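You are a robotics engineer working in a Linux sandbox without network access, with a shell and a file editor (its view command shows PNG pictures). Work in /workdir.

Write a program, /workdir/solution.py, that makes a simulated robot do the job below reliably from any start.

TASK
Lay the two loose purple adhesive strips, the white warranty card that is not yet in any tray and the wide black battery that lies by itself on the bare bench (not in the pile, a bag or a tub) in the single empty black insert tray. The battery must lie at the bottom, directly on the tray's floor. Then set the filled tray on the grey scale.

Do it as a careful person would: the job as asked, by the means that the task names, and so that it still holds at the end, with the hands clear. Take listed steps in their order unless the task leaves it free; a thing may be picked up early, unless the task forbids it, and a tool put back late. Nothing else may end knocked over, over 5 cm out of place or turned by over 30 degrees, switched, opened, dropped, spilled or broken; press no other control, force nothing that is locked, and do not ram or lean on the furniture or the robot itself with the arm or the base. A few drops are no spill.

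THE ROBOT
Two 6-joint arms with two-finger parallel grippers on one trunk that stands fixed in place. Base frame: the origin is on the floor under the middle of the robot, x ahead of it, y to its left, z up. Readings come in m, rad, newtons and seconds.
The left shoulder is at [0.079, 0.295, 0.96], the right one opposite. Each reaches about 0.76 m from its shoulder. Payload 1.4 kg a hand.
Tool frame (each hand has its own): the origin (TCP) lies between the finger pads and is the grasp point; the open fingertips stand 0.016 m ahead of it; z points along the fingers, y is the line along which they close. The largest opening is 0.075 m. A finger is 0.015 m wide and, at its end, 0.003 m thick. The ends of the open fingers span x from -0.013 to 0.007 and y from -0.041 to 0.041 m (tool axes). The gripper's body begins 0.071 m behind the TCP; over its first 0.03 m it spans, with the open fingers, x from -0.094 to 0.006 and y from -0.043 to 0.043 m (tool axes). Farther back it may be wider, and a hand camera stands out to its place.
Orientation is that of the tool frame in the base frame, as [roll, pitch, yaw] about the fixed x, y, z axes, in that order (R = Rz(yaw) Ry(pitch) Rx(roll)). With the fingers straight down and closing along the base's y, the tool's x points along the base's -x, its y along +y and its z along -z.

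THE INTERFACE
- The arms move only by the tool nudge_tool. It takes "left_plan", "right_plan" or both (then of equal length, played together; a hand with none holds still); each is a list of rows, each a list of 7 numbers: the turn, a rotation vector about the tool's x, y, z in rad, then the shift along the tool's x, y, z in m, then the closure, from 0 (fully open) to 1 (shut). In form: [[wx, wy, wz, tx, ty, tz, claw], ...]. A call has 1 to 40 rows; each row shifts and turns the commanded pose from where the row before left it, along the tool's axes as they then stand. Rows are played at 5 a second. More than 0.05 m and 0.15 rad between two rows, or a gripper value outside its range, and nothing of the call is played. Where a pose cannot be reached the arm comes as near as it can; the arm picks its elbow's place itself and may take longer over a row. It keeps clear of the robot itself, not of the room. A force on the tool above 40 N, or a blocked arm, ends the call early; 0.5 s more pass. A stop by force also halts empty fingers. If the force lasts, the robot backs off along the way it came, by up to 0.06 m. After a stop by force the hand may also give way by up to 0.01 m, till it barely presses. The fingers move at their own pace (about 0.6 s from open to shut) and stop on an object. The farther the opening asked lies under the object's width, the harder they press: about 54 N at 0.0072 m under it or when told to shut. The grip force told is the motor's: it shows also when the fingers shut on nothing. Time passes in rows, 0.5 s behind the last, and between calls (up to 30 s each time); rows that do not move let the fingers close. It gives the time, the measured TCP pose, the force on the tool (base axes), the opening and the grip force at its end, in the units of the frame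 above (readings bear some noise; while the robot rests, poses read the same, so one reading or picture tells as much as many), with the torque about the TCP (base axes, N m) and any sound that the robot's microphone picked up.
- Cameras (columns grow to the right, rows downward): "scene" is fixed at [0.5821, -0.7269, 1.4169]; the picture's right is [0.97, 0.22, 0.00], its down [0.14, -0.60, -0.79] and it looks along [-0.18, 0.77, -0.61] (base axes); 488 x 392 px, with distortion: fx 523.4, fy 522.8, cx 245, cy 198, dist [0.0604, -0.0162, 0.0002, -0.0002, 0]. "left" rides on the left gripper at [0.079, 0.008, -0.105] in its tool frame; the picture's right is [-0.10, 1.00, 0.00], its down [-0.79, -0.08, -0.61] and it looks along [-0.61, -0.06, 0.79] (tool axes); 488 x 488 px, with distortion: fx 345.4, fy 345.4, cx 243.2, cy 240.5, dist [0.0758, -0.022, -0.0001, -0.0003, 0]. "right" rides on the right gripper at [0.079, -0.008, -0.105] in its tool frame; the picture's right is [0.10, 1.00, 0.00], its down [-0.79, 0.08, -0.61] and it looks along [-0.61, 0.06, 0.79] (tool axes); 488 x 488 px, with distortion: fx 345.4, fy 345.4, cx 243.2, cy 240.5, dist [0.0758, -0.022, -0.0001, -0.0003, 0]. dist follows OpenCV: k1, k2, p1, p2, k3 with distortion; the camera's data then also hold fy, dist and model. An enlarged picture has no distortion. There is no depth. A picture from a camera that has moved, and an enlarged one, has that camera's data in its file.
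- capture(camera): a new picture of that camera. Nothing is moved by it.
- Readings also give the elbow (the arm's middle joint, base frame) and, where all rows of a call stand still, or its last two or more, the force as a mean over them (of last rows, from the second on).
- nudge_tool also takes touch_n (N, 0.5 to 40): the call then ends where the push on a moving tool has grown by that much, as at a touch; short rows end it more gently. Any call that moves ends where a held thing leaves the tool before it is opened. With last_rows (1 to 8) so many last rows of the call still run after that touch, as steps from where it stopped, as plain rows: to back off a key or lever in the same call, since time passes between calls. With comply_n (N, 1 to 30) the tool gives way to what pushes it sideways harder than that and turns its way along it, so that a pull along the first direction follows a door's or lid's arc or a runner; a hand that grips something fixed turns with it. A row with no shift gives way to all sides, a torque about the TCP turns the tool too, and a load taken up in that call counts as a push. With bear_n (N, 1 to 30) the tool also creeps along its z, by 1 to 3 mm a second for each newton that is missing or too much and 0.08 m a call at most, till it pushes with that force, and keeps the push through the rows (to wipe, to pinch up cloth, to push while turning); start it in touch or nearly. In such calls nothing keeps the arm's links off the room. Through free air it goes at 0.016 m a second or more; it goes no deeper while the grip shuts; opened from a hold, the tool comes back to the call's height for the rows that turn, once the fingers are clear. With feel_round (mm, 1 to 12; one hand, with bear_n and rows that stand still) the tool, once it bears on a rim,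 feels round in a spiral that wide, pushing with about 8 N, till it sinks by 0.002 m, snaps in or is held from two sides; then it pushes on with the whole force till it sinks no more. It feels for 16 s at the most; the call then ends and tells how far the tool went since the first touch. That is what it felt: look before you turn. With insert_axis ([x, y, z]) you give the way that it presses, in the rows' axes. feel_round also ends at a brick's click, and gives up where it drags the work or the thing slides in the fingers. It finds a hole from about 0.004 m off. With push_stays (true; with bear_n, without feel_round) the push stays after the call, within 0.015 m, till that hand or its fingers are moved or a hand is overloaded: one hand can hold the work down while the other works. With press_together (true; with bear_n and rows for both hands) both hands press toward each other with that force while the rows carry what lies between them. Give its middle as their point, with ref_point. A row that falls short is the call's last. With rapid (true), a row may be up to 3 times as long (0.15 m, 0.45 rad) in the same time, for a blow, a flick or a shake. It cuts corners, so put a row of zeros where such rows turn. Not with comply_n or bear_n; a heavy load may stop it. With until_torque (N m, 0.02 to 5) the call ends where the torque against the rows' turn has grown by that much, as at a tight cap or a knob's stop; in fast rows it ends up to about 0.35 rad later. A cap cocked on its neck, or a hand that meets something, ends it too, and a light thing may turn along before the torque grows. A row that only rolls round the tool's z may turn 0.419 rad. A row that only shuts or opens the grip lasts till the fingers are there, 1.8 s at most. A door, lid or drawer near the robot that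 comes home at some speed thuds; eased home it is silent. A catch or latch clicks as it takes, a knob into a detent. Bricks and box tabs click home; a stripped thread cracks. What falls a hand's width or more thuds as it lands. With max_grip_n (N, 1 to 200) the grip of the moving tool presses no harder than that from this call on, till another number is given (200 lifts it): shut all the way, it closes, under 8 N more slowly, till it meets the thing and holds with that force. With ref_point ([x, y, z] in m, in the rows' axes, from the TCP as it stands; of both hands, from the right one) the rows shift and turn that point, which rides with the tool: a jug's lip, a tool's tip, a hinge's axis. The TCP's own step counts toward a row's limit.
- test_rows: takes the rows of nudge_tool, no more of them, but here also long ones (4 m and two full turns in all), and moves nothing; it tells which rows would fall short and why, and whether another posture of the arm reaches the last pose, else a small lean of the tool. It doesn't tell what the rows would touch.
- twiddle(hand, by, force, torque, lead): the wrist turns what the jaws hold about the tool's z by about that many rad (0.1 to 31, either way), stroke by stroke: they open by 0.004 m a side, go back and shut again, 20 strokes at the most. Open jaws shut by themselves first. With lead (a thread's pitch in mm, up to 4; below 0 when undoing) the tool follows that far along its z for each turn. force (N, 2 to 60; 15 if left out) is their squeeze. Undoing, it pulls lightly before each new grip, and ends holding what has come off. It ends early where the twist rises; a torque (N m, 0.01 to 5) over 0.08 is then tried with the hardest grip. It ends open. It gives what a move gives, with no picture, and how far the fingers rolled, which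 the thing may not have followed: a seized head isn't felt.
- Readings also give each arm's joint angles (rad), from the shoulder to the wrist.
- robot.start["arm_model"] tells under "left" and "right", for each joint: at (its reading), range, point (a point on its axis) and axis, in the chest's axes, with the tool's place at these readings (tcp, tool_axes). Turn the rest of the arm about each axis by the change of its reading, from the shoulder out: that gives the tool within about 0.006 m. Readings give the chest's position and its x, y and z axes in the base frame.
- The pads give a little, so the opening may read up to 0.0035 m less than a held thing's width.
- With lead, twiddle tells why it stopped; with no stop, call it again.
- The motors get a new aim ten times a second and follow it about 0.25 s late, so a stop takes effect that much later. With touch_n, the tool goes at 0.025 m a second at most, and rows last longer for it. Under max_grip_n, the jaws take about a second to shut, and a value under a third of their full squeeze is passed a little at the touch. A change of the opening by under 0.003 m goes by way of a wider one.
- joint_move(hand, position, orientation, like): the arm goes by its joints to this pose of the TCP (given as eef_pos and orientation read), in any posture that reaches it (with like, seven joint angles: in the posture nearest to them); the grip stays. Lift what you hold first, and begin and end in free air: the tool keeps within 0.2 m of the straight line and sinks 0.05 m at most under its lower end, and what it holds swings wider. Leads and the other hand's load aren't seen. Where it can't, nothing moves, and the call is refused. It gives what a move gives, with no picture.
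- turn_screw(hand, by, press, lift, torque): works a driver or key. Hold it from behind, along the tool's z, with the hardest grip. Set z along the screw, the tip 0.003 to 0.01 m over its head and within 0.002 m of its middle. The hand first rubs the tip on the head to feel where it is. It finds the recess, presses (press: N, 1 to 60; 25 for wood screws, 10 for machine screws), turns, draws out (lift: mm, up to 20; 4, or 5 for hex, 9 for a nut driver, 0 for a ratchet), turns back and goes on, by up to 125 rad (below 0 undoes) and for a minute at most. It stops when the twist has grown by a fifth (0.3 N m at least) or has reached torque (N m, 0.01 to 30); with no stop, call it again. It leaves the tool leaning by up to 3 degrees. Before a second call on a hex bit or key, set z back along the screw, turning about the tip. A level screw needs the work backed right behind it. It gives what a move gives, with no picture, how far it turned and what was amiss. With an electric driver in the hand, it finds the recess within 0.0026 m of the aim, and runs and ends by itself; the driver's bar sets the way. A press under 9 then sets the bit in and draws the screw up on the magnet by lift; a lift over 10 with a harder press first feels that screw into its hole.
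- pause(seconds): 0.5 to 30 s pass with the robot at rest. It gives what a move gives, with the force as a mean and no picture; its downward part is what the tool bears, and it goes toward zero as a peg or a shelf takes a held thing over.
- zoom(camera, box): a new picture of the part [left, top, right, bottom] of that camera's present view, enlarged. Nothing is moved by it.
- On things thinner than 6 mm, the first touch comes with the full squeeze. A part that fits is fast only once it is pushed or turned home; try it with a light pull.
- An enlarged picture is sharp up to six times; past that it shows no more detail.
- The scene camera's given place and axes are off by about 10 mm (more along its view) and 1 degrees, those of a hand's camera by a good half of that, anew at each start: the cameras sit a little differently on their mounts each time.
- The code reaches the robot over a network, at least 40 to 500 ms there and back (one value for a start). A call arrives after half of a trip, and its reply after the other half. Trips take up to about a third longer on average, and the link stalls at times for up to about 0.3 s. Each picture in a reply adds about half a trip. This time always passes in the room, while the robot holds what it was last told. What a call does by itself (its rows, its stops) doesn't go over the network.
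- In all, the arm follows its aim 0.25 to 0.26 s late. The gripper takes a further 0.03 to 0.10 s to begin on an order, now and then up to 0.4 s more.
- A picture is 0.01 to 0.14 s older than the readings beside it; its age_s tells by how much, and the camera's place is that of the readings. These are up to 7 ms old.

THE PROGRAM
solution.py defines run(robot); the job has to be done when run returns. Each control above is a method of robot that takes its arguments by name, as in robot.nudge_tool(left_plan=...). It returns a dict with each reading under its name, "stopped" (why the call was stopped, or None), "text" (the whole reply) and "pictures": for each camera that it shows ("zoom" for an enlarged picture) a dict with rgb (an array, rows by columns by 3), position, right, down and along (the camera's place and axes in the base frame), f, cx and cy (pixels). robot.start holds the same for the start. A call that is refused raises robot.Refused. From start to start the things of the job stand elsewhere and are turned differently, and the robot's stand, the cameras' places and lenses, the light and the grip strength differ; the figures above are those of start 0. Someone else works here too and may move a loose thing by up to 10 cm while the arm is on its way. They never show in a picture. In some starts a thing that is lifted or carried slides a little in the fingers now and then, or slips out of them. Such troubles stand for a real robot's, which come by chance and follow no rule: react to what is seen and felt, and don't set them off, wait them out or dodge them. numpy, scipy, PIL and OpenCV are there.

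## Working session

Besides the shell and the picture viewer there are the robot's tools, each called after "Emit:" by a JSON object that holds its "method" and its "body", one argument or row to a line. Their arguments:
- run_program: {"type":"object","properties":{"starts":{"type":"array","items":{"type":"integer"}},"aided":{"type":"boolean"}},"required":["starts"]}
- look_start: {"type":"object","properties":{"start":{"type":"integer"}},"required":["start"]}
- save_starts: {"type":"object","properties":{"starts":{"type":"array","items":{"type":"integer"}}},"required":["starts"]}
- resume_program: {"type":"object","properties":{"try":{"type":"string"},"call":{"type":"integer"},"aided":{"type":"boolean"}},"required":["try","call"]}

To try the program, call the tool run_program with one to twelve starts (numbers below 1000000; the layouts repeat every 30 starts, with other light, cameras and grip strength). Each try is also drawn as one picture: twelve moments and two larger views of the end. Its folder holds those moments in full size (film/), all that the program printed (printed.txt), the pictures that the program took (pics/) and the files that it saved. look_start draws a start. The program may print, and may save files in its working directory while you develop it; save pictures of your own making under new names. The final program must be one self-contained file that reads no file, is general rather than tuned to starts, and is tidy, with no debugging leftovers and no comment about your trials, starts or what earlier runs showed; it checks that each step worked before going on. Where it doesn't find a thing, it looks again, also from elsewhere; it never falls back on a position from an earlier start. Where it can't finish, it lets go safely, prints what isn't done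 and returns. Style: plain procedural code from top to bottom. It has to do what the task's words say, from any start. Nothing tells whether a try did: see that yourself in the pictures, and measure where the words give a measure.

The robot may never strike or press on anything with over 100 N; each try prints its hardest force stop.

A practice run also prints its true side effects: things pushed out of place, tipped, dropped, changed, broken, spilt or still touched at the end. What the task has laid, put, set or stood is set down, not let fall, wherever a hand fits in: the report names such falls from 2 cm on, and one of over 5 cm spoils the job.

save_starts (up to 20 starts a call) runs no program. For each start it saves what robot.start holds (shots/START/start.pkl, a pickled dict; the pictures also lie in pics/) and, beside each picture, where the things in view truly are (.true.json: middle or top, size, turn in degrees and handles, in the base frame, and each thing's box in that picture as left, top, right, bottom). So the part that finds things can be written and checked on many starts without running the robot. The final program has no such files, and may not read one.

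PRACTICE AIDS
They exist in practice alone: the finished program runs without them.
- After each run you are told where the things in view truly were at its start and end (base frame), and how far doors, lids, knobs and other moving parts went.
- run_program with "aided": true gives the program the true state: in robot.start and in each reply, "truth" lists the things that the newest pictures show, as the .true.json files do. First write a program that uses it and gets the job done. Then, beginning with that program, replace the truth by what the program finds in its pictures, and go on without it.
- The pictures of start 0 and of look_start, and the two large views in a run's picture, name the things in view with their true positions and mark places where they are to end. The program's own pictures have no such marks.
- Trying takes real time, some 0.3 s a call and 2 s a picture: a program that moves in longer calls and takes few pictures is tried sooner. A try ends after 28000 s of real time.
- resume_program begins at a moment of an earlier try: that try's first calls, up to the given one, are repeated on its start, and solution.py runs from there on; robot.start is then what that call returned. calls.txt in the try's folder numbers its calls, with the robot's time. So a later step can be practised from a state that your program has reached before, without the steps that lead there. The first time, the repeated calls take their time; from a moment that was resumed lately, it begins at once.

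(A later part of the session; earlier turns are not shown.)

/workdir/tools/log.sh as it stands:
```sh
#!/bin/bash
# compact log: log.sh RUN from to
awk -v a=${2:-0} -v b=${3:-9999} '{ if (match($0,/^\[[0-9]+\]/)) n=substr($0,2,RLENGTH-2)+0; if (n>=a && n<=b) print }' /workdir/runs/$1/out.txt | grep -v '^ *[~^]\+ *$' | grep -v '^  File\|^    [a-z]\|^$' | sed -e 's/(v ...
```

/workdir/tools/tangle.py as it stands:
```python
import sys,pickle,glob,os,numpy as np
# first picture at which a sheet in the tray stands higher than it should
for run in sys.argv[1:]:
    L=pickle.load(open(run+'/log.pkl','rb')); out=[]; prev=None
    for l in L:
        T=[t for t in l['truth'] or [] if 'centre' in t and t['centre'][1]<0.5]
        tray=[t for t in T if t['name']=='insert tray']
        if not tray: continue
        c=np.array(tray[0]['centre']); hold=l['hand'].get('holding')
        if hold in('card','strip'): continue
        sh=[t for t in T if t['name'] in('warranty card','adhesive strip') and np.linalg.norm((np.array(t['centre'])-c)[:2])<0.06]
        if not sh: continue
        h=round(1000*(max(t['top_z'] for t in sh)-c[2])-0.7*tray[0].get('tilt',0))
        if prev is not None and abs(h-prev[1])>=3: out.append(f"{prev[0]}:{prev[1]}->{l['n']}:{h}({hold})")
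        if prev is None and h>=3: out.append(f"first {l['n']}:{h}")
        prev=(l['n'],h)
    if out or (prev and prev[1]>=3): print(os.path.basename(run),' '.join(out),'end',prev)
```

Emit:
{"method": "run_program", "body": {
  "starts": [56,66,67,71,72,50,59,57],
  "aided": true
}}

```text
start 56: the program ran to its end; ended at 580 s after 313 calls; force stops 0; side effects: none; picture: runs/056_start56/film.png
truly, at the start (base frame, m): wide battery middle [0.481, -0.056, 0.762], turned -45.0 degrees; insert top [0.359, 0.079, 0.762], turned -45.0 degrees; adhesive strip middle [0.534, 0.11, 0.76], its own corners [[0.503, 0.104, 0.76], [0.522, 0.081, 0.76], [0.565, 0.116, 0.76], [0.546, 0.139, 0.76]], 100% lying open; adhesive strip middle [0.569, 0.082, 0.76], its own corners [[0.54, 0.07, 0.76], [0.562, 0.051, 0.76], [0.599, 0.093, 0.76], [0.576, 0.113, 0.76]], 100% lying open; warranty card middle [0.488, 0.163, 0.76], its own corners [[0.44, 0.156, 0.76], [0.489, 0.115, 0.76], [0.535, 0.17, 0.76], [0.486, 0.211, 0.76]], 100% lying open; insert tray middle [0.361, 0.078, 0.767], turned -45.0 degrees; check scale middle [0.642, -0.319, 0.769], turned -52.0 degrees; phone battery middle [0.566, 0.37, 0.821], turned -173.0 degrees; phone battery middle [0.568, 0.37, 0.816], turned -170.0 degrees; phone battery middle [0.567, 0.366, 0.807], turned -165.0 degrees; phone battery middle [0.569, 0.369, 0.812], turned -169.0 degrees; phone battery middle [0.571, 0.367, 0.803], turned -164.0 degrees; phone battery middle [0.571, 0.363, 0.794], turned -156.0 degrees; phone battery middle [0.571, 0.367, 0.798], turned -163.0 degrees; phone battery middle [0.571, 0.361, 0.789], turned -157.0 degrees; phone battery middle [0.571, 0.359, 0.785], turned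 -157.0 degrees
truly, at the end (base frame, m): wide battery middle [0.653, -0.311, 0.782], turned -19.0 degrees; insert top [0.654, -0.312, 0.78], turned -19.0 degrees; adhesive strip middle [0.675, -0.318, 0.785], its own corners [[0.651, -0.34, 0.785], [0.68, -0.35, 0.785], [0.698, -0.297, 0.785], [0.67, -0.287, 0.785]], 100% lying open; adhesive strip middle [0.639, -0.304, 0.785], its own corners [[0.617, -0.327, 0.785], [0.646, -0.335, 0.785], [0.662, -0.282, 0.785], [0.633, -0.273, 0.785]], 100% lying open; warranty card middle [0.649, -0.309, 0.785], its own corners [[0.625, -0.267, 0.785], [0.605, -0.328, 0.785], [0.673, -0.351, 0.785], [0.694, -0.29, 0.784]], 100% lying open; insert tray middle [0.656, -0.313, 0.785], turned -19.0 degrees; check scale middle [0.642, -0.319, 0.769], turned -52.0 degrees; front filled anti-static bag middle [0.237, 0.634, 0.764]; phone battery middle [0.566, 0.37, 0.821], turned -173.0 degrees; phone battery middle [0.568, 0.37, 0.816], turned -170.0 degrees; phone battery middle [0.569, 0.369, 0.812], turned -169.0 degrees; phone battery middle [0.567, 0.366, 0.807], turned -165.0 degrees; phone battery middle [0.571, 0.363, 0.794], turned -156.0 degrees; phone battery middle [0.571, 0.361, 0.789], turned -157.0 degrees; phone battery middle [0.571, 0.359, 0.785], turned -157.0 degrees; phone battery middle [0.571, 0.36, 0.78], turned -154.0 degrees
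truly, parts that move: check scale tare button slides from 0 (shut) to 2 (open) mm: -0 at the start, -0 to -0 on the way, -0 at the end
The filled tray stands on the scale.

start 66: the program ran to its end; ended at 481 s after 245 calls; force stops 0; side effects: none; picture: runs/056_start66/film.png
truly, at the start (base frame, m): wide battery middle [0.445, -0.021, 0.762], turned -45.0 degrees; insert top [0.324, 0.115, 0.762], turned -45.0 degrees; adhesive strip middle [0.498, 0.145, 0.76], its own corners [[0.467, 0.139, 0.76], [0.486, 0.116, 0.76], [0.53, 0.151, 0.76], [0.511, 0.174, 0.76]], 100% lying open; adhesive strip middle [0.534, 0.117, 0.76], its own corners [[0.504, 0.106, 0.76], [0.527, 0.086, 0.76], [0.564, 0.128, 0.76], [0.541, 0.148, 0.76]], 100% lying open; warranty card middle [0.452, 0.198, 0.76], its own corners [[0.405, 0.191, 0.76], [0.454, 0.15, 0.76], [0.5, 0.205, 0.76], [0.451, 0.246, 0.76]], 100% lying open; insert tray middle [0.325, 0.113, 0.767], turned -45.0 degrees; check scale middle [0.542, -0.191, 0.769], turned 23.0 degrees; phone battery middle [0.531, 0.405, 0.821], turned -173.0 degrees; phone battery middle [0.533, 0.406, 0.816], turned -170.0 degrees; phone battery middle [0.532, 0.401, 0.807], turned -165.0 degrees; phone battery middle [0.533, 0.405, 0.812], turned -169.0 degrees; phone battery middle [0.536, 0.403, 0.803], turned -164.0 degrees; phone battery middle [0.535, 0.398, 0.794], turned -156.0 degrees; phone battery middle [0.536, 0.403, 0.798], turned -163.0 degrees; phone battery middle [0.536, 0.397, 0.789], turned -157.0 degrees; phone battery middle [0.536, 0.395, 0.785], turned -157.0 degrees
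truly, at the end (base frame, m): wide battery middle [0.539, -0.184, 0.782], turned -118.0 degrees; insert top [0.538, -0.185, 0.78], turned -118.0 degrees; adhesive strip middle [0.547, -0.173, 0.785], its own corners [[0.527, -0.149, 0.785], [0.516, -0.177, 0.785], [0.568, -0.198, 0.786], [0.579, -0.17, 0.784]], 100% lying open; adhesive strip middle [0.529, -0.202, 0.786], its own corners [[0.51, -0.176, 0.785], [0.497, -0.203, 0.785], [0.547, -0.227, 0.784], [0.56, -0.2, 0.785]], 100% lying open; warranty card middle [0.538, -0.187, 0.785], its own corners [[0.579, -0.163, 0.785], [0.519, -0.143, 0.786], [0.496, -0.211, 0.784], [0.556, -0.231, 0.785]], 100% lying open; insert tray middle [0.537, -0.186, 0.785], turned -118.0 degrees; check scale middle [0.542, -0.191, 0.769], turned 23.0 degrees; phone battery middle [0.531, 0.405, 0.821], turned -173.0 degrees; phone battery middle [0.533, 0.406, 0.816], turned -170.0 degrees; phone battery middle [0.537, 0.439, 0.825], turned -89.0 degrees; short battery middle [0.532, 0.456, 0.821], turned -81.0 degrees; phone battery middle [0.533, 0.405, 0.812], turned -169.0 degrees; phone battery middle [0.532, 0.401, 0.807], turned -165.0 degrees; phone battery middle [0.536, 0.403, 0.803], turned -164.0 degrees; phone battery middle [0.536, 0.403, 0.798], turned -163.0 degrees; phone battery middle [0.535, 0.398, 0.794], turned -156.0 degrees
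truly, parts that move: check scale tare button slides from 0 (shut) to 2 (open) mm: -0 at the start, -0 to -0 on the way, -0 at the end
The tray stands on the scale, but a strip no longer shows lying flat in it.

start 67: the program ran to its end; ended at 461 s after 294 calls; force stops 0; side effects: none; picture: runs/056_start67/film.png
truly, at the start (base frame, m): wide battery middle [0.445, -0.021, 0.762], turned -45.0 degrees; insert top [0.324, 0.115, 0.762], turned -45.0 degrees; adhesive strip middle [0.499, 0.145, 0.76], its own corners [[0.467, 0.139, 0.76], [0.486, 0.116, 0.76], [0.53, 0.151, 0.76], [0.511, 0.174, 0.76]], 100% lying open; adhesive strip middle [0.534, 0.117, 0.76], its own corners [[0.504, 0.105, 0.76], [0.527, 0.086, 0.76], [0.564, 0.128, 0.76], [0.541, 0.148, 0.76]], 100% lying open; warranty card middle [0.453, 0.198, 0.76], its own corners [[0.405, 0.191, 0.76], [0.454, 0.15, 0.76], [0.5, 0.205, 0.76], [0.451, 0.246, 0.76]], 100% lying open; insert tray middle [0.325, 0.113, 0.767], turned -45.0 degrees; check scale middle [0.569, -0.184, 0.769], turned 101.0 degrees; check scale tare button middle [0.62, -0.121, 0.779], slid to -0.0 (shut 0.0, open 0.002); returns tub middle [0.626, 0.046, 0.785], turned -45.0 degrees; phone battery middle [0.61, 0.062, 0.765], turned 45.0 degrees; phone battery middle [0.642, 0.03, 0.765], turned 46.0 degrees; phone battery middle [0.531, 0.405, 0.821], turned -173.0 degrees; phone battery middle [0.533, 0.406, 0.816], turned -170.0 degrees; phone battery middle [0.532, 0.401, 0.807], turned -165.0 degrees; phone battery middle [0.533, 0.405, 0.812], turned -169.0 degrees; phone battery middle [0.536, 0.403, 0.803], turned -164.0 degrees
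truly, at the end (base frame, m): wide battery middle [0.561, -0.185, 0.782], turned -57.0 degrees; insert top [0.561, -0.183, 0.78], turned -57.0 degrees; adhesive strip middle [0.553, -0.169, 0.785], its own corners [[0.521, -0.171, 0.785], [0.538, -0.196, 0.785], [0.585, -0.166, 0.785], [0.568, -0.141, 0.785]], 100% lying open; adhesive strip middle [0.57, -0.196, 0.785], its own corners [[0.538, -0.198, 0.785], [0.554, -0.223, 0.785], [0.601, -0.193, 0.785], [0.585, -0.168, 0.785]], 100% lying open; warranty card middle [0.558, -0.179, 0.784], its own corners [[0.567, -0.132, 0.784], [0.512, -0.165, 0.784], [0.549, -0.227, 0.784], [0.604, -0.194, 0.784]], 100% lying open; insert tray middle [0.562, -0.184, 0.785], turned -57.0 degrees; check scale middle [0.569, -0.184, 0.769], turned 101.0 degrees; black blister tray middle [0.677, 0.487, 0.953], turned -74.0 degrees; black blister tray middle [0.679, 0.487, 0.98], turned -74.0 degrees; black blister tray middle [0.68, 0.487, 0.944], turned -74.0 degrees; black blister tray middle [0.681, 0.489, 0.962], turned -74.0 degrees; black blister tray middle [0.681, 0.487, 0.998], turned -73.0 degrees; black blister tray middle [0.682, 0.488, 0.971], turned -74.0 degrees; black blister tray middle [0.678, 0.485, 0.908], turned -74.0 degrees; black blister tray middle [0.68, 0.486, 0.926], turned -74.0 degrees
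truly, parts that move: check scale tare button slides from 0 (shut) to 2 (open) mm: -0 at the start, -0 to -0 on the way, -0 at the end; long-cell contact arm turns from 0 (shut) to 108 (open) degrees: 108 at the start, 108 to 108 on the way, 108 at the end
The filled tray stands on the scale.

start 71: the program ran to its end; ended at 458 s after 268 calls; force stops 0; side effects: none; picture: runs/056_start71/film.png
truly, at the start (base frame, m): wide battery middle [0.516, -0.092, 0.762], turned -45.0 degrees; insert top [0.395, 0.044, 0.762], turned -45.0 degrees; adhesive strip middle [0.569, 0.074, 0.76], its own corners [[0.538, 0.068, 0.76], [0.557, 0.045, 0.76], [0.6, 0.08, 0.76], [0.582, 0.104, 0.76]], 100% lying open; adhesive strip middle [0.605, 0.046, 0.76], its own corners [[0.575, 0.035, 0.76], [0.598, 0.015, 0.76], [0.634, 0.057, 0.76], [0.612, 0.077, 0.76]], 100% lying open; warranty card middle [0.523, 0.127, 0.76], its own corners [[0.476, 0.12, 0.76], [0.525, 0.079, 0.76], [0.571, 0.134, 0.76], [0.522, 0.175, 0.76]], 100% lying open; insert tray middle [0.396, 0.042, 0.767], turned -45.0 degrees; check scale middle [0.651, -0.332, 0.769], turned 78.0 degrees; phone battery middle [0.68, -0.008, 0.765], turned 45.0 degrees; returns tub middle [0.697, -0.025, 0.785], turned -45.0 degrees; phone battery middle [0.601, 0.334, 0.821], turned -173.0 degrees; phone battery middle [0.604, 0.335, 0.816], turned -170.0 degrees; phone battery middle [0.603, 0.33, 0.807], turned -165.0 degrees; phone battery middle [0.604, 0.334, 0.812], turned -169.0 degrees; phone battery middle [0.713, -0.041, 0.765], turned 46.0 degrees; phone battery middle [0.606, 0.332, 0.803], turned -164.0 degrees; phone battery middle [0.606, 0.327, 0.794], turned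 -156.0 degrees
truly, at the end (base frame, m): wide battery middle [0.64, -0.344, 0.782], turned -49.0 degrees; insert top [0.637, -0.341, 0.78], turned -49.0 degrees; adhesive strip middle [0.623, -0.331, 0.785], its own corners [[0.593, -0.339, 0.785], [0.613, -0.361, 0.785], [0.654, -0.322, 0.785], [0.633, -0.301, 0.785]], 100% lying open; adhesive strip middle [0.648, -0.355, 0.785], its own corners [[0.618, -0.365, 0.785], [0.64, -0.385, 0.785], [0.678, -0.345, 0.785], [0.656, -0.324, 0.785]], 100% lying open; warranty card middle [0.637, -0.341, 0.785], its own corners [[0.64, -0.293, 0.785], [0.59, -0.332, 0.784], [0.634, -0.389, 0.784], [0.684, -0.35, 0.785]], 100% lying open; insert tray middle [0.639, -0.342, 0.785], turned -49.0 degrees; check scale middle [0.651, -0.332, 0.769], turned 78.0 degrees; front filled anti-static bag middle [0.272, 0.599, 0.764]; adhesive strip middle [0.441, 0.646, 0.803], its own corners [[0.411, 0.635, 0.803], [0.433, 0.615, 0.803], [0.47, 0.658, 0.803], [0.448, 0.677, 0.803]], 100% lying open; insert tray middle [0.483, 0.616, 0.807], turned -49.0 degrees; insert tray middle [0.484, 0.614, 0.794], turned -50.0 degrees; warranty card middle [0.485, 0.625, 0.803], its own corners [[0.485, 0.673, 0.803], [0.438, 0.63, 0.803], [0.486, 0.577, 0.803], [0.533, 0.619, 0.803]], 100% lying open; insert tray middle [0.482, 0.612, 0.78], turned -49.0 degrees; phone battery middle [0.608, 0.368, 0.825], turned -89.0 degrees; insert tray middle [0.483, 0.61, 0.767], turned -50.0 degrees; phone battery middle [0.601, 0.334, 0.821], turned -173.0 degrees
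truly, parts that move: check scale tare button slides from 0 (shut) to 2 (open) mm: -0 at the start, -0 to -0 on the way, -0 at the end
The filled tray stands on the scale.

start 72: the program ran to its end; ended at 489 s after 306 calls; force stops 0; side effects: none; picture: runs/056_start72/film.png
truly, at the start (base frame, m): wide battery middle [0.481, 0.014, 0.762], turned -45.0 degrees; insert top [0.359, 0.15, 0.762], turned -45.0 degrees; adhesive strip middle [0.534, 0.18, 0.76], its own corners [[0.503, 0.174, 0.76], [0.522, 0.151, 0.76], [0.565, 0.186, 0.76], [0.546, 0.21, 0.76]], 100% lying open; adhesive strip middle [0.569, 0.152, 0.76], its own corners [[0.54, 0.141, 0.76], [0.562, 0.121, 0.76], [0.599, 0.163, 0.76], [0.576, 0.183, 0.76]], 100% lying open; warranty card middle [0.488, 0.233, 0.76], its own corners [[0.44, 0.226, 0.76], [0.489, 0.185, 0.76], [0.536, 0.24, 0.76], [0.487, 0.281, 0.76]], 100% lying open; insert tray middle [0.361, 0.148, 0.767], turned -45.0 degrees; check scale middle [0.583, -0.173, 0.769], turned 76.0 degrees; phone battery middle [0.566, 0.44, 0.821], turned -173.0 degrees; phone battery middle [0.568, 0.441, 0.816], turned -170.0 degrees; phone battery middle [0.567, 0.436, 0.807], turned -165.0 degrees; phone battery middle [0.569, 0.44, 0.812], turned -169.0 degrees; phone battery middle [0.571, 0.438, 0.803], turned -164.0 degrees; phone battery middle [0.571, 0.434, 0.794], turned -156.0 degrees; phone battery middle [0.571, 0.438, 0.798], turned -163.0 degrees; phone battery middle [0.571, 0.432, 0.789], turned -157.0 degrees; phone battery middle [0.571, 0.43, 0.785], turned -157.0 degrees
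truly, at the end (base frame, m): wide battery middle [0.575, -0.174, 0.782], turned -47.0 degrees; insert top [0.579, -0.176, 0.78], turned -48.0 degrees; adhesive strip middle [0.167, 0.553, 0.76], its own corners [[0.196, 0.566, 0.76], [0.172, 0.584, 0.76], [0.138, 0.54, 0.76], [0.162, 0.522, 0.76]], 100% lying open; adhesive strip middle [0.568, -0.166, 0.785], its own corners [[0.537, -0.173, 0.785], [0.556, -0.196, 0.785], [0.599, -0.16, 0.785], [0.58, -0.137, 0.785]], 100% lying open; warranty card middle [0.581, -0.18, 0.784], its own corners [[0.58, -0.132, 0.784], [0.533, -0.175, 0.784], [0.582, -0.228, 0.784], [0.629, -0.184, 0.784]], 100% lying open; insert tray middle [0.58, -0.178, 0.785], turned -48.0 degrees; check scale middle [0.583, -0.173, 0.769], turned 76.0 degrees; phone battery middle [0.566, 0.44, 0.821], turned -173.0 degrees; phone battery middle [0.568, 0.441, 0.816], turned -170.0 degrees; phone battery middle [0.569, 0.44, 0.812], turned -169.0 degrees; phone battery middle [0.567, 0.436, 0.807], turned -165.0 degrees; phone battery middle [0.573, 0.474, 0.825], turned -89.0 degrees; phone battery middle [0.571, 0.438, 0.803], turned -164.0 degrees; phone battery middle [0.571, 0.438, 0.798], turned -163.0 degrees; phone battery middle [0.571, 0.434, 0.794], turned -156.0 degrees; phone battery middle [0.571, 0.432, 0.789], turned -157.0 degrees
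truly, parts that move: check scale tare button slides from 0 (shut) to 2 (open) mm: -0 at the start, -0 to -0 on the way, -0 at the end
No loose strip is left, though one does not show in the tray.
The filled tray stands on the scale.

start 50: the program ran to its end; ended at 536 s after 293 calls; force stops 0; side effects: none; picture: runs/056_start50/film.png
truly, at the start (base frame, m): wide battery middle [0.481, -0.057, 0.762], turned -45.0 degrees; insert top [0.359, 0.079, 0.762], turned -45.0 degrees; adhesive strip middle [0.534, 0.11, 0.76], its own corners [[0.503, 0.104, 0.76], [0.522, 0.08, 0.76], [0.565, 0.116, 0.76], [0.546, 0.139, 0.76]], 100% lying open; adhesive strip middle [0.569, 0.081, 0.76], its own corners [[0.54, 0.07, 0.76], [0.562, 0.05, 0.76], [0.599, 0.093, 0.76], [0.576, 0.112, 0.76]], 100% lying open; warranty card middle [0.488, 0.163, 0.76], its own corners [[0.44, 0.156, 0.76], [0.489, 0.114, 0.76], [0.536, 0.17, 0.76], [0.487, 0.211, 0.76]], 100% lying open; insert tray middle [0.361, 0.078, 0.767], turned -45.0 degrees; check scale middle [0.61, -0.258, 0.769], turned -162.0 degrees; check scale tare button middle [0.542, -0.214, 0.779], slid to -0.0 (shut 0.0, open 0.002); phone battery middle [0.566, 0.37, 0.821], turned -173.0 degrees; phone battery middle [0.568, 0.37, 0.816], turned -170.0 degrees; phone battery middle [0.567, 0.366, 0.807], turned -165.0 degrees; phone battery middle [0.569, 0.369, 0.812], turned -169.0 degrees; phone battery middle [0.571, 0.367, 0.803], turned -164.0 degrees; phone battery middle [0.571, 0.363, 0.794], turned -156.0 degrees; phone battery middle [0.571, 0.367, 0.798], turned -163.0 degrees; phone battery middle [0.571, 0.361, 0.789], turned -157.0 degrees
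truly, at the end (base frame, m): wide battery middle [0.612, -0.265, 0.782], turned -102.0 degrees; insert top [0.614, -0.262, 0.78], turned -102.0 degrees; adhesive strip middle [0.617, -0.245, 0.785], its own corners [[0.592, -0.225, 0.785], [0.587, -0.255, 0.785], [0.642, -0.265, 0.785], [0.647, -0.236, 0.785]], 100% lying open; adhesive strip middle [0.606, -0.288, 0.785], its own corners [[0.583, -0.267, 0.785], [0.576, -0.296, 0.785], [0.63, -0.309, 0.785], [0.637, -0.28, 0.785]], 100% lying open; warranty card middle [0.612, -0.264, 0.784], its own corners [[0.651, -0.235, 0.784], [0.588, -0.222, 0.784], [0.573, -0.293, 0.784], [0.636, -0.306, 0.784]], 100% lying open; insert tray middle [0.614, -0.264, 0.785], turned -102.0 degrees; check scale middle [0.61, -0.258, 0.769], turned -162.0 degrees; front filled anti-static bag middle [0.237, 0.634, 0.764]; phone battery middle [0.566, 0.37, 0.821], turned -173.0 degrees; phone battery middle [0.573, 0.403, 0.825], turned -89.0 degrees; phone battery middle [0.568, 0.37, 0.816], turned -170.0 degrees; phone battery middle [0.569, 0.369, 0.812], turned -169.0 degrees; phone battery middle [0.567, 0.366, 0.807], turned -165.0 degrees; phone battery middle [0.571, 0.367, 0.803], turned -164.0 degrees; insert tray middle [0.448, 0.651, 0.807], turned -49.0 degrees; phone battery middle [0.571, 0.367, 0.798], turned -163.0 degrees
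truly, parts that move: check scale tare button slides from 0 (shut) to 2 (open) mm: -0 at the start, -0 to -0 on the way, -0 at the end
The filled tray stands on the scale.

start 59: the program ran to its end; ended at 442 s after 276 calls; force stops 0; side effects: none; picture: runs/056_start59/film.png
truly, at the start (base frame, m): wide battery middle [0.516, -0.021, 0.762], turned -45.0 degrees; insert top [0.395, 0.115, 0.762], turned -45.0 degrees; adhesive strip middle [0.569, 0.145, 0.76], its own corners [[0.538, 0.139, 0.76], [0.557, 0.116, 0.76], [0.6, 0.151, 0.76], [0.582, 0.174, 0.76]], 100% lying open; adhesive strip middle [0.605, 0.117, 0.76], its own corners [[0.575, 0.105, 0.76], [0.598, 0.086, 0.76], [0.634, 0.128, 0.76], [0.612, 0.148, 0.76]], 100% lying open; warranty card middle [0.523, 0.198, 0.76], its own corners [[0.476, 0.191, 0.76], [0.525, 0.15, 0.76], [0.571, 0.205, 0.76], [0.522, 0.246, 0.76]], 100% lying open; insert tray middle [0.396, 0.113, 0.767], turned -45.0 degrees; check scale middle [0.668, -0.234, 0.769], turned -145.0 degrees; check scale tare button middle [0.59, -0.212, 0.779], slid to -0.0 (shut 0.0, open 0.002); returns tub middle [0.697, 0.046, 0.785], turned -45.0 degrees; phone battery middle [0.68, 0.062, 0.765], turned 45.0 degrees; phone battery middle [0.713, 0.03, 0.765], turned 46.0 degrees; phone battery middle [0.601, 0.405, 0.821], turned -173.0 degrees; phone battery middle [0.604, 0.406, 0.816], turned -170.0 degrees; phone battery middle [0.603, 0.401, 0.807], turned -165.0 degrees; phone battery middle [0.604, 0.405, 0.812], turned -169.0 degrees; phone battery middle [0.606, 0.403, 0.803], turned -164.0 degrees
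truly, at the end (base frame, m): wide battery middle [0.683, -0.205, 0.782], turned -66.0 degrees; insert top [0.689, -0.211, 0.78], turned -67.0 degrees; adhesive strip middle [0.68, -0.192, 0.785], its own corners [[0.649, -0.189, 0.785], [0.66, -0.217, 0.785], [0.712, -0.196, 0.785], [0.7, -0.168, 0.785]], 100% lying open; adhesive strip middle [0.694, -0.225, 0.785], its own corners [[0.663, -0.222, 0.785], [0.674, -0.25, 0.785], [0.726, -0.229, 0.785], [0.715, -0.201, 0.785]], 100% lying open; warranty card middle [0.687, -0.209, 0.784], its own corners [[0.705, -0.164, 0.784], [0.645, -0.186, 0.784], [0.67, -0.253, 0.784], [0.73, -0.231, 0.785]], 100% lying open; insert tray middle [0.69, -0.213, 0.785], turned -67.0 degrees; check scale middle [0.668, -0.234, 0.769], turned -145.0 degrees; front filled anti-static bag middle [0.272, 0.67, 0.764]; phone battery middle [0.601, 0.405, 0.821], turned -173.0 degrees; phone battery middle [0.604, 0.406, 0.816], turned -170.0 degrees; phone battery middle [0.604, 0.405, 0.812], turned -169.0 degrees; phone battery middle [0.603, 0.401, 0.807], turned -165.0 degrees; phone battery middle [0.606, 0.403, 0.803], turned -164.0 degrees; phone battery middle [0.607, 0.402, 0.798], turned -163.0 degrees; phone battery middle [0.606, 0.398, 0.794], turned -156.0 degrees; phone battery middle [0.607, 0.396, 0.789], turned -157.0 degrees
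truly, parts that move: check scale tare button slides from 0 (shut) to 2 (open) mm: -0 at the start, -0 to -0 on the way, -0 at the end
The filled tray stands on the scale.

start 57: the program ran to its end; ended at 301 s after 195 calls; force stops 0; side effects: none; picture: runs/056_start57/film.png
truly, at the start (base frame, m): wide battery middle [0.552, -0.057, 0.762], turned -45.0 degrees; insert top [0.43, 0.079, 0.762], turned -45.0 degrees; adhesive strip middle [0.605, 0.11, 0.76], its own corners [[0.573, 0.104, 0.76], [0.592, 0.08, 0.76], [0.636, 0.116, 0.76], [0.617, 0.139, 0.76]], 100% lying open; adhesive strip middle [0.64, 0.081, 0.76], its own corners [[0.61, 0.07, 0.76], [0.633, 0.05, 0.76], [0.67, 0.093, 0.76], [0.647, 0.112, 0.76]], 100% lying open; warranty card middle [0.559, 0.163, 0.76], its own corners [[0.511, 0.156, 0.76], [0.56, 0.114, 0.76], [0.606, 0.17, 0.76], [0.557, 0.211, 0.76]], 100% lying open; insert tray middle [0.431, 0.078, 0.767], turned -45.0 degrees; check scale middle [0.719, -0.276, 0.769], turned -150.0 degrees; check scale tare button middle [0.643, -0.249, 0.779], slid to -0.0 (shut 0.0, open 0.002); phone battery middle [0.716, 0.027, 0.765], turned 45.0 degrees; returns tub middle [0.732, 0.011, 0.785], turned -45.0 degrees; phone battery middle [0.637, 0.37, 0.821], turned -173.0 degrees; phone battery middle [0.748, -0.006, 0.765], turned 46.0 degrees; phone battery middle [0.639, 0.37, 0.816], turned -170.0 degrees; phone battery middle [0.638, 0.366, 0.807], turned -165.0 degrees; phone battery middle [0.639, 0.369, 0.812], turned -169.0 degrees
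truly, at the end (base frame, m): wide battery middle [0.429, 0.077, 0.764], turned -42.0 degrees; insert top [0.43, 0.08, 0.762], turned -45.0 degrees; adhesive strip middle [0.577, 0.13, 0.76], its own corners [[0.546, 0.135, 0.76], [0.564, 0.159, 0.76], [0.608, 0.124, 0.76], [0.59, 0.101, 0.76]], 100% lying open; adhesive strip middle [0.419, 0.088, 0.767], its own corners [[0.389, 0.079, 0.767], [0.41, 0.057, 0.767], [0.449, 0.097, 0.767], [0.428, 0.118, 0.767]], 100% lying open; warranty card middle [0.431, 0.079, 0.766], its own corners [[0.425, 0.126, 0.766], [0.383, 0.079, 0.766], [0.436, 0.031, 0.766], [0.479, 0.079, 0.766]], 100% lying open; insert tray middle [0.431, 0.078, 0.767], turned -45.0 degrees; check scale middle [0.719, -0.276, 0.769], turned -150.0 degrees; front filled anti-static bag middle [0.308, 0.634, 0.764]; adhesive strip middle [0.476, 0.682, 0.803], its own corners [[0.446, 0.67, 0.803], [0.469, 0.651, 0.803], [0.506, 0.693, 0.803], [0.483, 0.713, 0.803]], 100% lying open; insert tray middle [0.519, 0.651, 0.807], turned -49.0 degrees; phone battery middle [0.637, 0.37, 0.821], turned -173.0 degrees; phone battery middle [0.643, 0.403, 0.825], turned -89.0 degrees; insert tray middle [0.519, 0.649, 0.794], turned -50.0 degrees; phone battery middle [0.639, 0.37, 0.816], turned -170.0 degrees; warranty card middle [0.521, 0.66, 0.803], its own corners [[0.521, 0.708, 0.803], [0.473, 0.665, 0.803], [0.521, 0.612, 0.803], [0.569, 0.655, 0.803]], 100% lying open; phone battery middle [0.639, 0.369, 0.812], turned -169.0 degrees
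truly, parts that move: check scale tare button slides from 0 (shut) to 2 (open) mm: -0 at the start, -0 to -0 on the way, -0 at the end
Stopped: the strip is out of reach. Not done: strips in the tray, tray on the scale.
```

```bash
cd /workdir; python tools/sum.py runs/056_* | cut -c1-300; python tools/tangle.py runs/056_*
```

```text
start50 B32 LOST50 L p- in0 B60 p.74 in1 C94 p.80 in1 S132 in1 S170 L in2 T233 w.64 onT OK end293 | tilt 1/42 1/38 0/37 1/38 | 
start56 B10 p- in0 B19 p.71 in1 C52 p.80 in1 S100 in1 S137 re in1 S200 in2 T264 w.70 onT OK end313 | tilt 1/40 3/37 2/34 2/36 | battery 10->13 [-23,-90,0]
start57 B10 p.67 in1 C43 L p.78 in1 S90 in0 S129 in0 S144 in1 DRAG194 !!Stopped: the strip is out of reach. Not done: strips in the tray end195 | tilt  | 
start59 B10 p- in0 B18 p.64 in1 C55 p.77 in1 S96 re in1 S139 re in2 T224 w.44 onT OK end276 | tilt 2/41 1/45 1/33 0/33 | battery 10->13 [-14,-69,0]
start66 B10 p.79 in1 C50 p.79 in1 S86 in1 S121 in2 T186 w.71 onT OK end245 | tilt 2/46 3/37 4/34 4/35 | card 147->156 [6,3,0]
start67 B10 p.68 in1 C46 p.73 in1 S81 in1 S114 re in1 S165 in2 T248 w.64 onT OK end294 | tilt 1/40 1/39 1/33 2/33 | 
start71 B10 p.71 in1 C44 p.79 in1 S87 in1 S127 in1 S157 in2 T222 w.55 onT OK end268 | tilt 1/33 1/33 1/37 1/37 | 
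start72 B19 p.76 in1 C51 p.79 in1 S89 re L in1 S148 in1 p- p- p- CURL208 !!No loose strip is left, though one does not show in the tray. T249 w.55 onT OK end306 | tilt 1/41 1/43 2/34 2/34 | 
056_start66 232:0->244:3(None) end (244, 3)
```

```bash
cd /workdir && tools/log.sh 056_start72 89 175 190; echo; tools/log.sh 056_start57 90 195 190
```

```text
[89] < look (<strip .581,.144 y51 s1.02 m0.98 v1.0> <strip .544,.172 y41 s1.00 m0.95 v1.0>)) lean=[0.9 3.6] sag=-2.7 h=158
[89] < find = <strip .581,.144 y51 s1.02 m0.98 v1.0>) 
[89] < tilt_for .349 
[89] > pick (left <strip .581,.144 y51 s1.02 m0.98 v1.0> .349 6)
[93] < look (<strip .575,.140 y49 s1.02 m0.98 v1.0> <strip .539,.168 y39 s1.01 m0.97 v0.7>)) lean=[1.8 5. ] sag=-8.2 h=30
[96] < look (<strip .575,.140 y49 s1.02 m0.98 v1.0> <strip .539,.168 y39 s1.06 m0.98 v1.0>)) lean=[1.7 5. ] sag=-9.9 h=11
[100] < press_evenly None tip=[.568,.141,-.002] Fz=4.8 w=.0746 g=0
[101] < look (<strip .574,.140 y49 s1.02 m0.91 v1.0> <strip .538,.168 y40 s1.05 m0.98 v1.0>)) lean=[1.7 4.9] sag=-6.4 h=1
[111] < press_evenly None tip=[.575,.138,-.002] Fz=6.7 w=.0746 g=0
[112] < look (<strip .574,.140 y49 s1.02 m0.93 v1.0> <strip .539,.168 y39 s1.04 m0.98 v1.0>)) lean=[1.8 4.9] sag=-6.5 h=1
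[123] < press_evenly None tip=[.571,.142,-.002] Fz=6.7 w=.0746 g=0
[124] < look (<strip .574,.142 y50 s1.02 m0.91 v1.0> <strip .539,.170 y40 s1.04 m0.98 v1.0>)) lean=[1.8 4.9] sag=-6.4 h=1
[124] < stand_by True 
[125] STOPPED stopped in row 7 (left hand): the held thing left the tool; the commanded pose is now the measured one
[129] < left_behind False tip=[.575,.140,.036] Fz=-1.3 w=.0451 g=0
[129] < pick = True 
 TRUTH batt[.359,0.15,.764] y-44 t0 stri[.534,0.18,0.76] stri[.571,0.15,.805] card[.364,.145,.766] tray[.361,.149,.767] y-45 t0
[129] > lay (left .349 -.017)
[131] < look (<tray .362,.133 y136 s1.06 m0.99 v0.7>)) lean=[1.7 4.6] sag=-8.6 h=38
[134] < look (<tray .361,.132 y136 s1.06 m1.00 v0.3>)) lean=[1.9 5.1] sag=-7.7 h=36
[143] < lay = None 
 TRUTH batt[.359,0.15,.764] y-44 t0 stri[.534,0.18,0.76] stri[.351,.157,.767] card[.364,.145,.766] tray[.361,.149,.767] y-45 t0
[143] > find (left tray)
[146] < look (<tray .358,.136 y136 s1.06 m0.91 v0.8>)) lean=[1.4 5.6] sag=3.3 h=163
[146] < find = <tray .358,.136 y136 s1.06 m0.91 v0.8>) 
[146] < count_inside (1 None) 
[146] > find (left strip)
[148] < look (<strip .544,.174 y40 s1.01 m0.95 v1.0> <tray .370,.140 y136 s0.60 m0.92 v0.2>)) lean=[1.8 3.5] sag=-3.3 h=149
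[148] < find = <strip .544,.174 y40 s1.01 m0.95 v1.0>) 
[148] < tilt_for .140 
[148] > pick (left <strip .544,.174 y40 s1.01 m0.95 v1.0> .140 6)
[151] < look (<strip .540,.168 y39 s1.01 m0.98 v1.0>)) lean=[2.2 4.4] sag=-1.6 h=38
[155] < look (<strip .539,.167 y40 s1.01 m0.98 v1.0>)) lean=[2. 5.] sag=-3.7 h=13
[160] < press_evenly None tip=[.533,.169,-.001] Fz=5.7 w=.0747 g=0
[161] < look (<strip .538,.168 y40 s1.01 m0.98 v1.0>)) lean=[1.9 4.8] sag=-0.6 h=2
[161] < stand_by True 
[167] < left_behind False tip=[.539,.167,.033] Fz=-0.8 w=.0447 g=0
[167] < pick = True 
 TRUTH batt[.359,0.15,.764] y-44 t0 stri[.167,.553,0.76] stri[.351,.157,.767] card[.364,.145,.766] tray[.361,.149,.767] y-45 t0
[167] > lay (left .140 .017)
[170] < look (<tray .362,.132 y136 s1.06 m0.98 v0.7>)) lean=[2.2 4.5] sag=-2.5 h=37
[172] < look (<tray .360,.131 y136 s1.06 m1.00 v0.3>)) lean=[2.3 4.8] sag=-1.7 h=39

[90] < look (<strip .615,.110 y41 s1.03 m0.95 v1.0> <strip .652,.082 y51 s1.02 m0.95 v1.0> <tray .440,.077 y135 s1.01 m0.88 v0.4>)) lean=[ 1.4 -0.9] sag=-4.4 h=150
[90] < find = <strip .615,.110 y41 s1.03 m0.95 v1.0>) 
[90] < tilt_for .628 
[90] > pick (left <strip .615,.110 y41 s1.03 m0.95 v1.0> .628 6)
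[94] < look (<strip .607,.105 y40 s1.03 m0.98 v1.0> <strip .644,.077 y50 s1.02 m0.95 v1.0>)) lean=[1.3 0.1] sag=-3.6 h=38
[98] < look (<strip .607,.101 y40 s1.03 m0.95 v1.0> <strip .644,.073 y50 s0.96 m0.91 v1.0>)) lean=[ 1.4 -0. ] sag=-4.7 h=12
[107] < press_evenly None tip=[.605,.104,-.001] Fz=5.6 w=.0748 g=0
[108] < look (<strip .606,.101 y40 s1.03 m0.93 v1.0>)) lean=[ 1.3 -0.1] sag=-2.3 h=2
[108] < stand_by True 
[113] < left_behind False tip=[.607,.100,.035] Fz=-2.4 w=.0452 g=0
[113] < pick = True 
 TRUTH batt[.429,.077,.764] y-42 t0 stri[.636,.084,0.76] stri[0.64,.081,0.76] card[.429,.078,.766] tray[.431,.078,.767] y-45 t0
[113] > lay (left .628 -.017)
[116] < look (<tray .433,.071 y136 s1.05 m1.00 v0.3>)) lean=[1.6 0.6] sag=-3.7 h=38
[119] < look (<tray .433,.070 y136 s1.05 m1.00 v0.3>)) lean=[1.7 0.8] sag=-3.6 h=35
[125] < lay = None 
 TRUTH batt[.429,.077,.764] y-42 t0 stri[.636,.084,0.76] stri[0.64,.081,0.76] card[.429,.078,.766] tray[.431,.078,.767] y-45 t0
[125] > find (left tray)
[127] < look (<tray .434,.072 y137 s1.05 m0.90 v0.7>)) lean=[0.7 0.6] sag=2.8 h=164
[127] < find = <tray .434,.072 y137 s1.05 m0.90 v0.7>) 
[127] < count_inside (0 None) 
[127] > find (left strip)
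[129] < look (<tray .437,.075 y137 s1.01 m0.89 v0.4> <strip .646,.082 y50 s0.74 m0.64 v1.0>)) lean=[1.1 0.8] sag=-2.0 h=148
[129] < find = <strip .646,.082 y50 s0.74 m0.64 v1.0>) 
[129] < tilt_for .733 
[129] > pick (left <strip .646,.082 y50 s0.74 m0.64 v1.0> .733 6)
[133] < look (<strip .643,.077 y50 s0.74 m0.61 v1.0>)) lean=[1.3 1.5] sag=-5.5 h=33
[139] < look ()) lean=[1.3 1.5] sag=-5.5 h=10
[139] < pick = False 
 TRUTH batt[.429,.077,.764] y-42 t0 stri[.636,.084,0.76] stri[0.64,.081,0.76] card[.429,.078,.766] tray[.431,.078,.767] y-45 t0
[139] > find (left tray)
[142] < look (<tray .433,.074 y137 s1.06 m0.90 v0.7>)) lean=[0.7 1. ] sag=1.8 h=156
[142] < find = <tray .433,.074 y137 s1.06 m0.90 v0.7>) 
[142] < count_inside (0 None) 
[142] > find (left strip)
[144] < look (<tray .437,.075 y137 s1.00 m0.83 v0.4> <strip .646,.083 y50 s0.75 m0.66 v1.0>)) lean=[1.3 1.1] sag=-1.1 h=155
[144] < find = <strip .646,.083 y50 s0.75 m0.66 v1.0>) 
[144] < tilt_for .733 
[144] > pick (left <strip .646,.083 y50 s0.75 m0.66 v1.0> .733 6)
[148] < look (<strip .643,.076 y50 s0.73 m0.61 v1.0>)) lean=[1.5 1.3] sag=-5.7 h=32
[154] < look (<strip .642,.074 y50 s0.73 m0.59 v1.0>)) lean=[1. 2.7] sag=-6.1 h=13
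[158] < press_evenly None tip=[.640,.077,-.000] Fz=5.8 w=.0750 g=0
[159] < look ()) lean=[1. 2.7] sag=-6.1 h=-0
[159] < stand_by True 
[164] < left_behind False tip=[.643,.073,.039] Fz=-1.2 w=.0454 g=0
[164] < pick = True 
 TRUTH batt[.429,.077,.764] y-42 t0 stri[.616,.103,.783] stri[.639,.082,.806] card[.429,.078,.766] tray[.431,.078,.767] y-45 t0
[164] > lay (left .733 -.017)
[167] < look (<tray .432,.073 y136 s1.06 m1.00 v0.3>)) lean=[0.6 1.1] sag=-5.0 h=37
[170] < look (<tray .430,.071 y136 s1.06 m1.00 v0.3>)) lean=[0.6 1. ] sag=-4.6 h=34
[179] < lay = None 
 TRUTH batt[.429,.077,.764] y-42 t0 stri[.577,0.13,0.76] stri[.419,.088,.767] card[.431,.079,.766] tray[.431,.078,.767] y-45 t0
[179] > find (left tray)
[182] < look (<tray .432,.071 y137 s1.05 m0.90 v0.7> <strip .576,.127 y143 s0.93 m1.00 v0.6>)) lean=[0. 0.9] sag=2.7 h=164
[182] < find = <tray .432,.071 y137 s1.05 m0.90 v0.7>) 
[182] < count_inside (1 None) 
[182] > find (left strip)
[184] < look (<strip .582,.132 y143 s1.07 m1.00 v1.0> <tray .436,.081 y135 s1.00 m0.85 v0.4>)) lean=[ 2. -0.2] sag=-5.9 h=145
[184] < find = <strip .582,.132 y143 s1.07 m1.00 v1.0>) 
[184] < tilt_for None 
[190] < learn_mount None ([.071,-.002,-.107] R)
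[190] > find (right tray)
[192] < look (<tray .441,.072 y136 s1.02 m0.95 v1.0> <strip .591,.131 y143 s0.96 m1.00 v0.8>)) lean=[-0.3 -5.6] sag=0.9 h=148
[192] < find = <tray .441,.072 y136 s1.02 m0.95 v1.0>) 
[192] > find (right strip)
[194] < look (<tray .439,.071 y136 s1.05 m0.97 v1.0> <strip .590,.130 y143 s0.99 m1.00 v1.0>)) lean=[-0.4 -5.4] sag=3.8 h=149
[194] < find = <strip .590,.130 y143 s0.99 m1.00 v1.0>) 
[194] > stroke (right <strip .590,.130 y143 s0.99 m1.00 v1.0> [.580,.133,.760] [-.057,.018,-.000] .010 True)
[194] PRINT Stopped: the strip is out of reach. Not done: strips in the tray,tray on the scale.
[195] END cpu 43 batt[.429,.077,.764] y-42 t0 stri[.577,0.13,0.76] stri[.419,.088,.767] card[.431,.079,.766] tray[.431,.078,.767] y-45 t0 stri[.476,.682,.803] tray[.519,.651,.807] y-49 t0 tr
```

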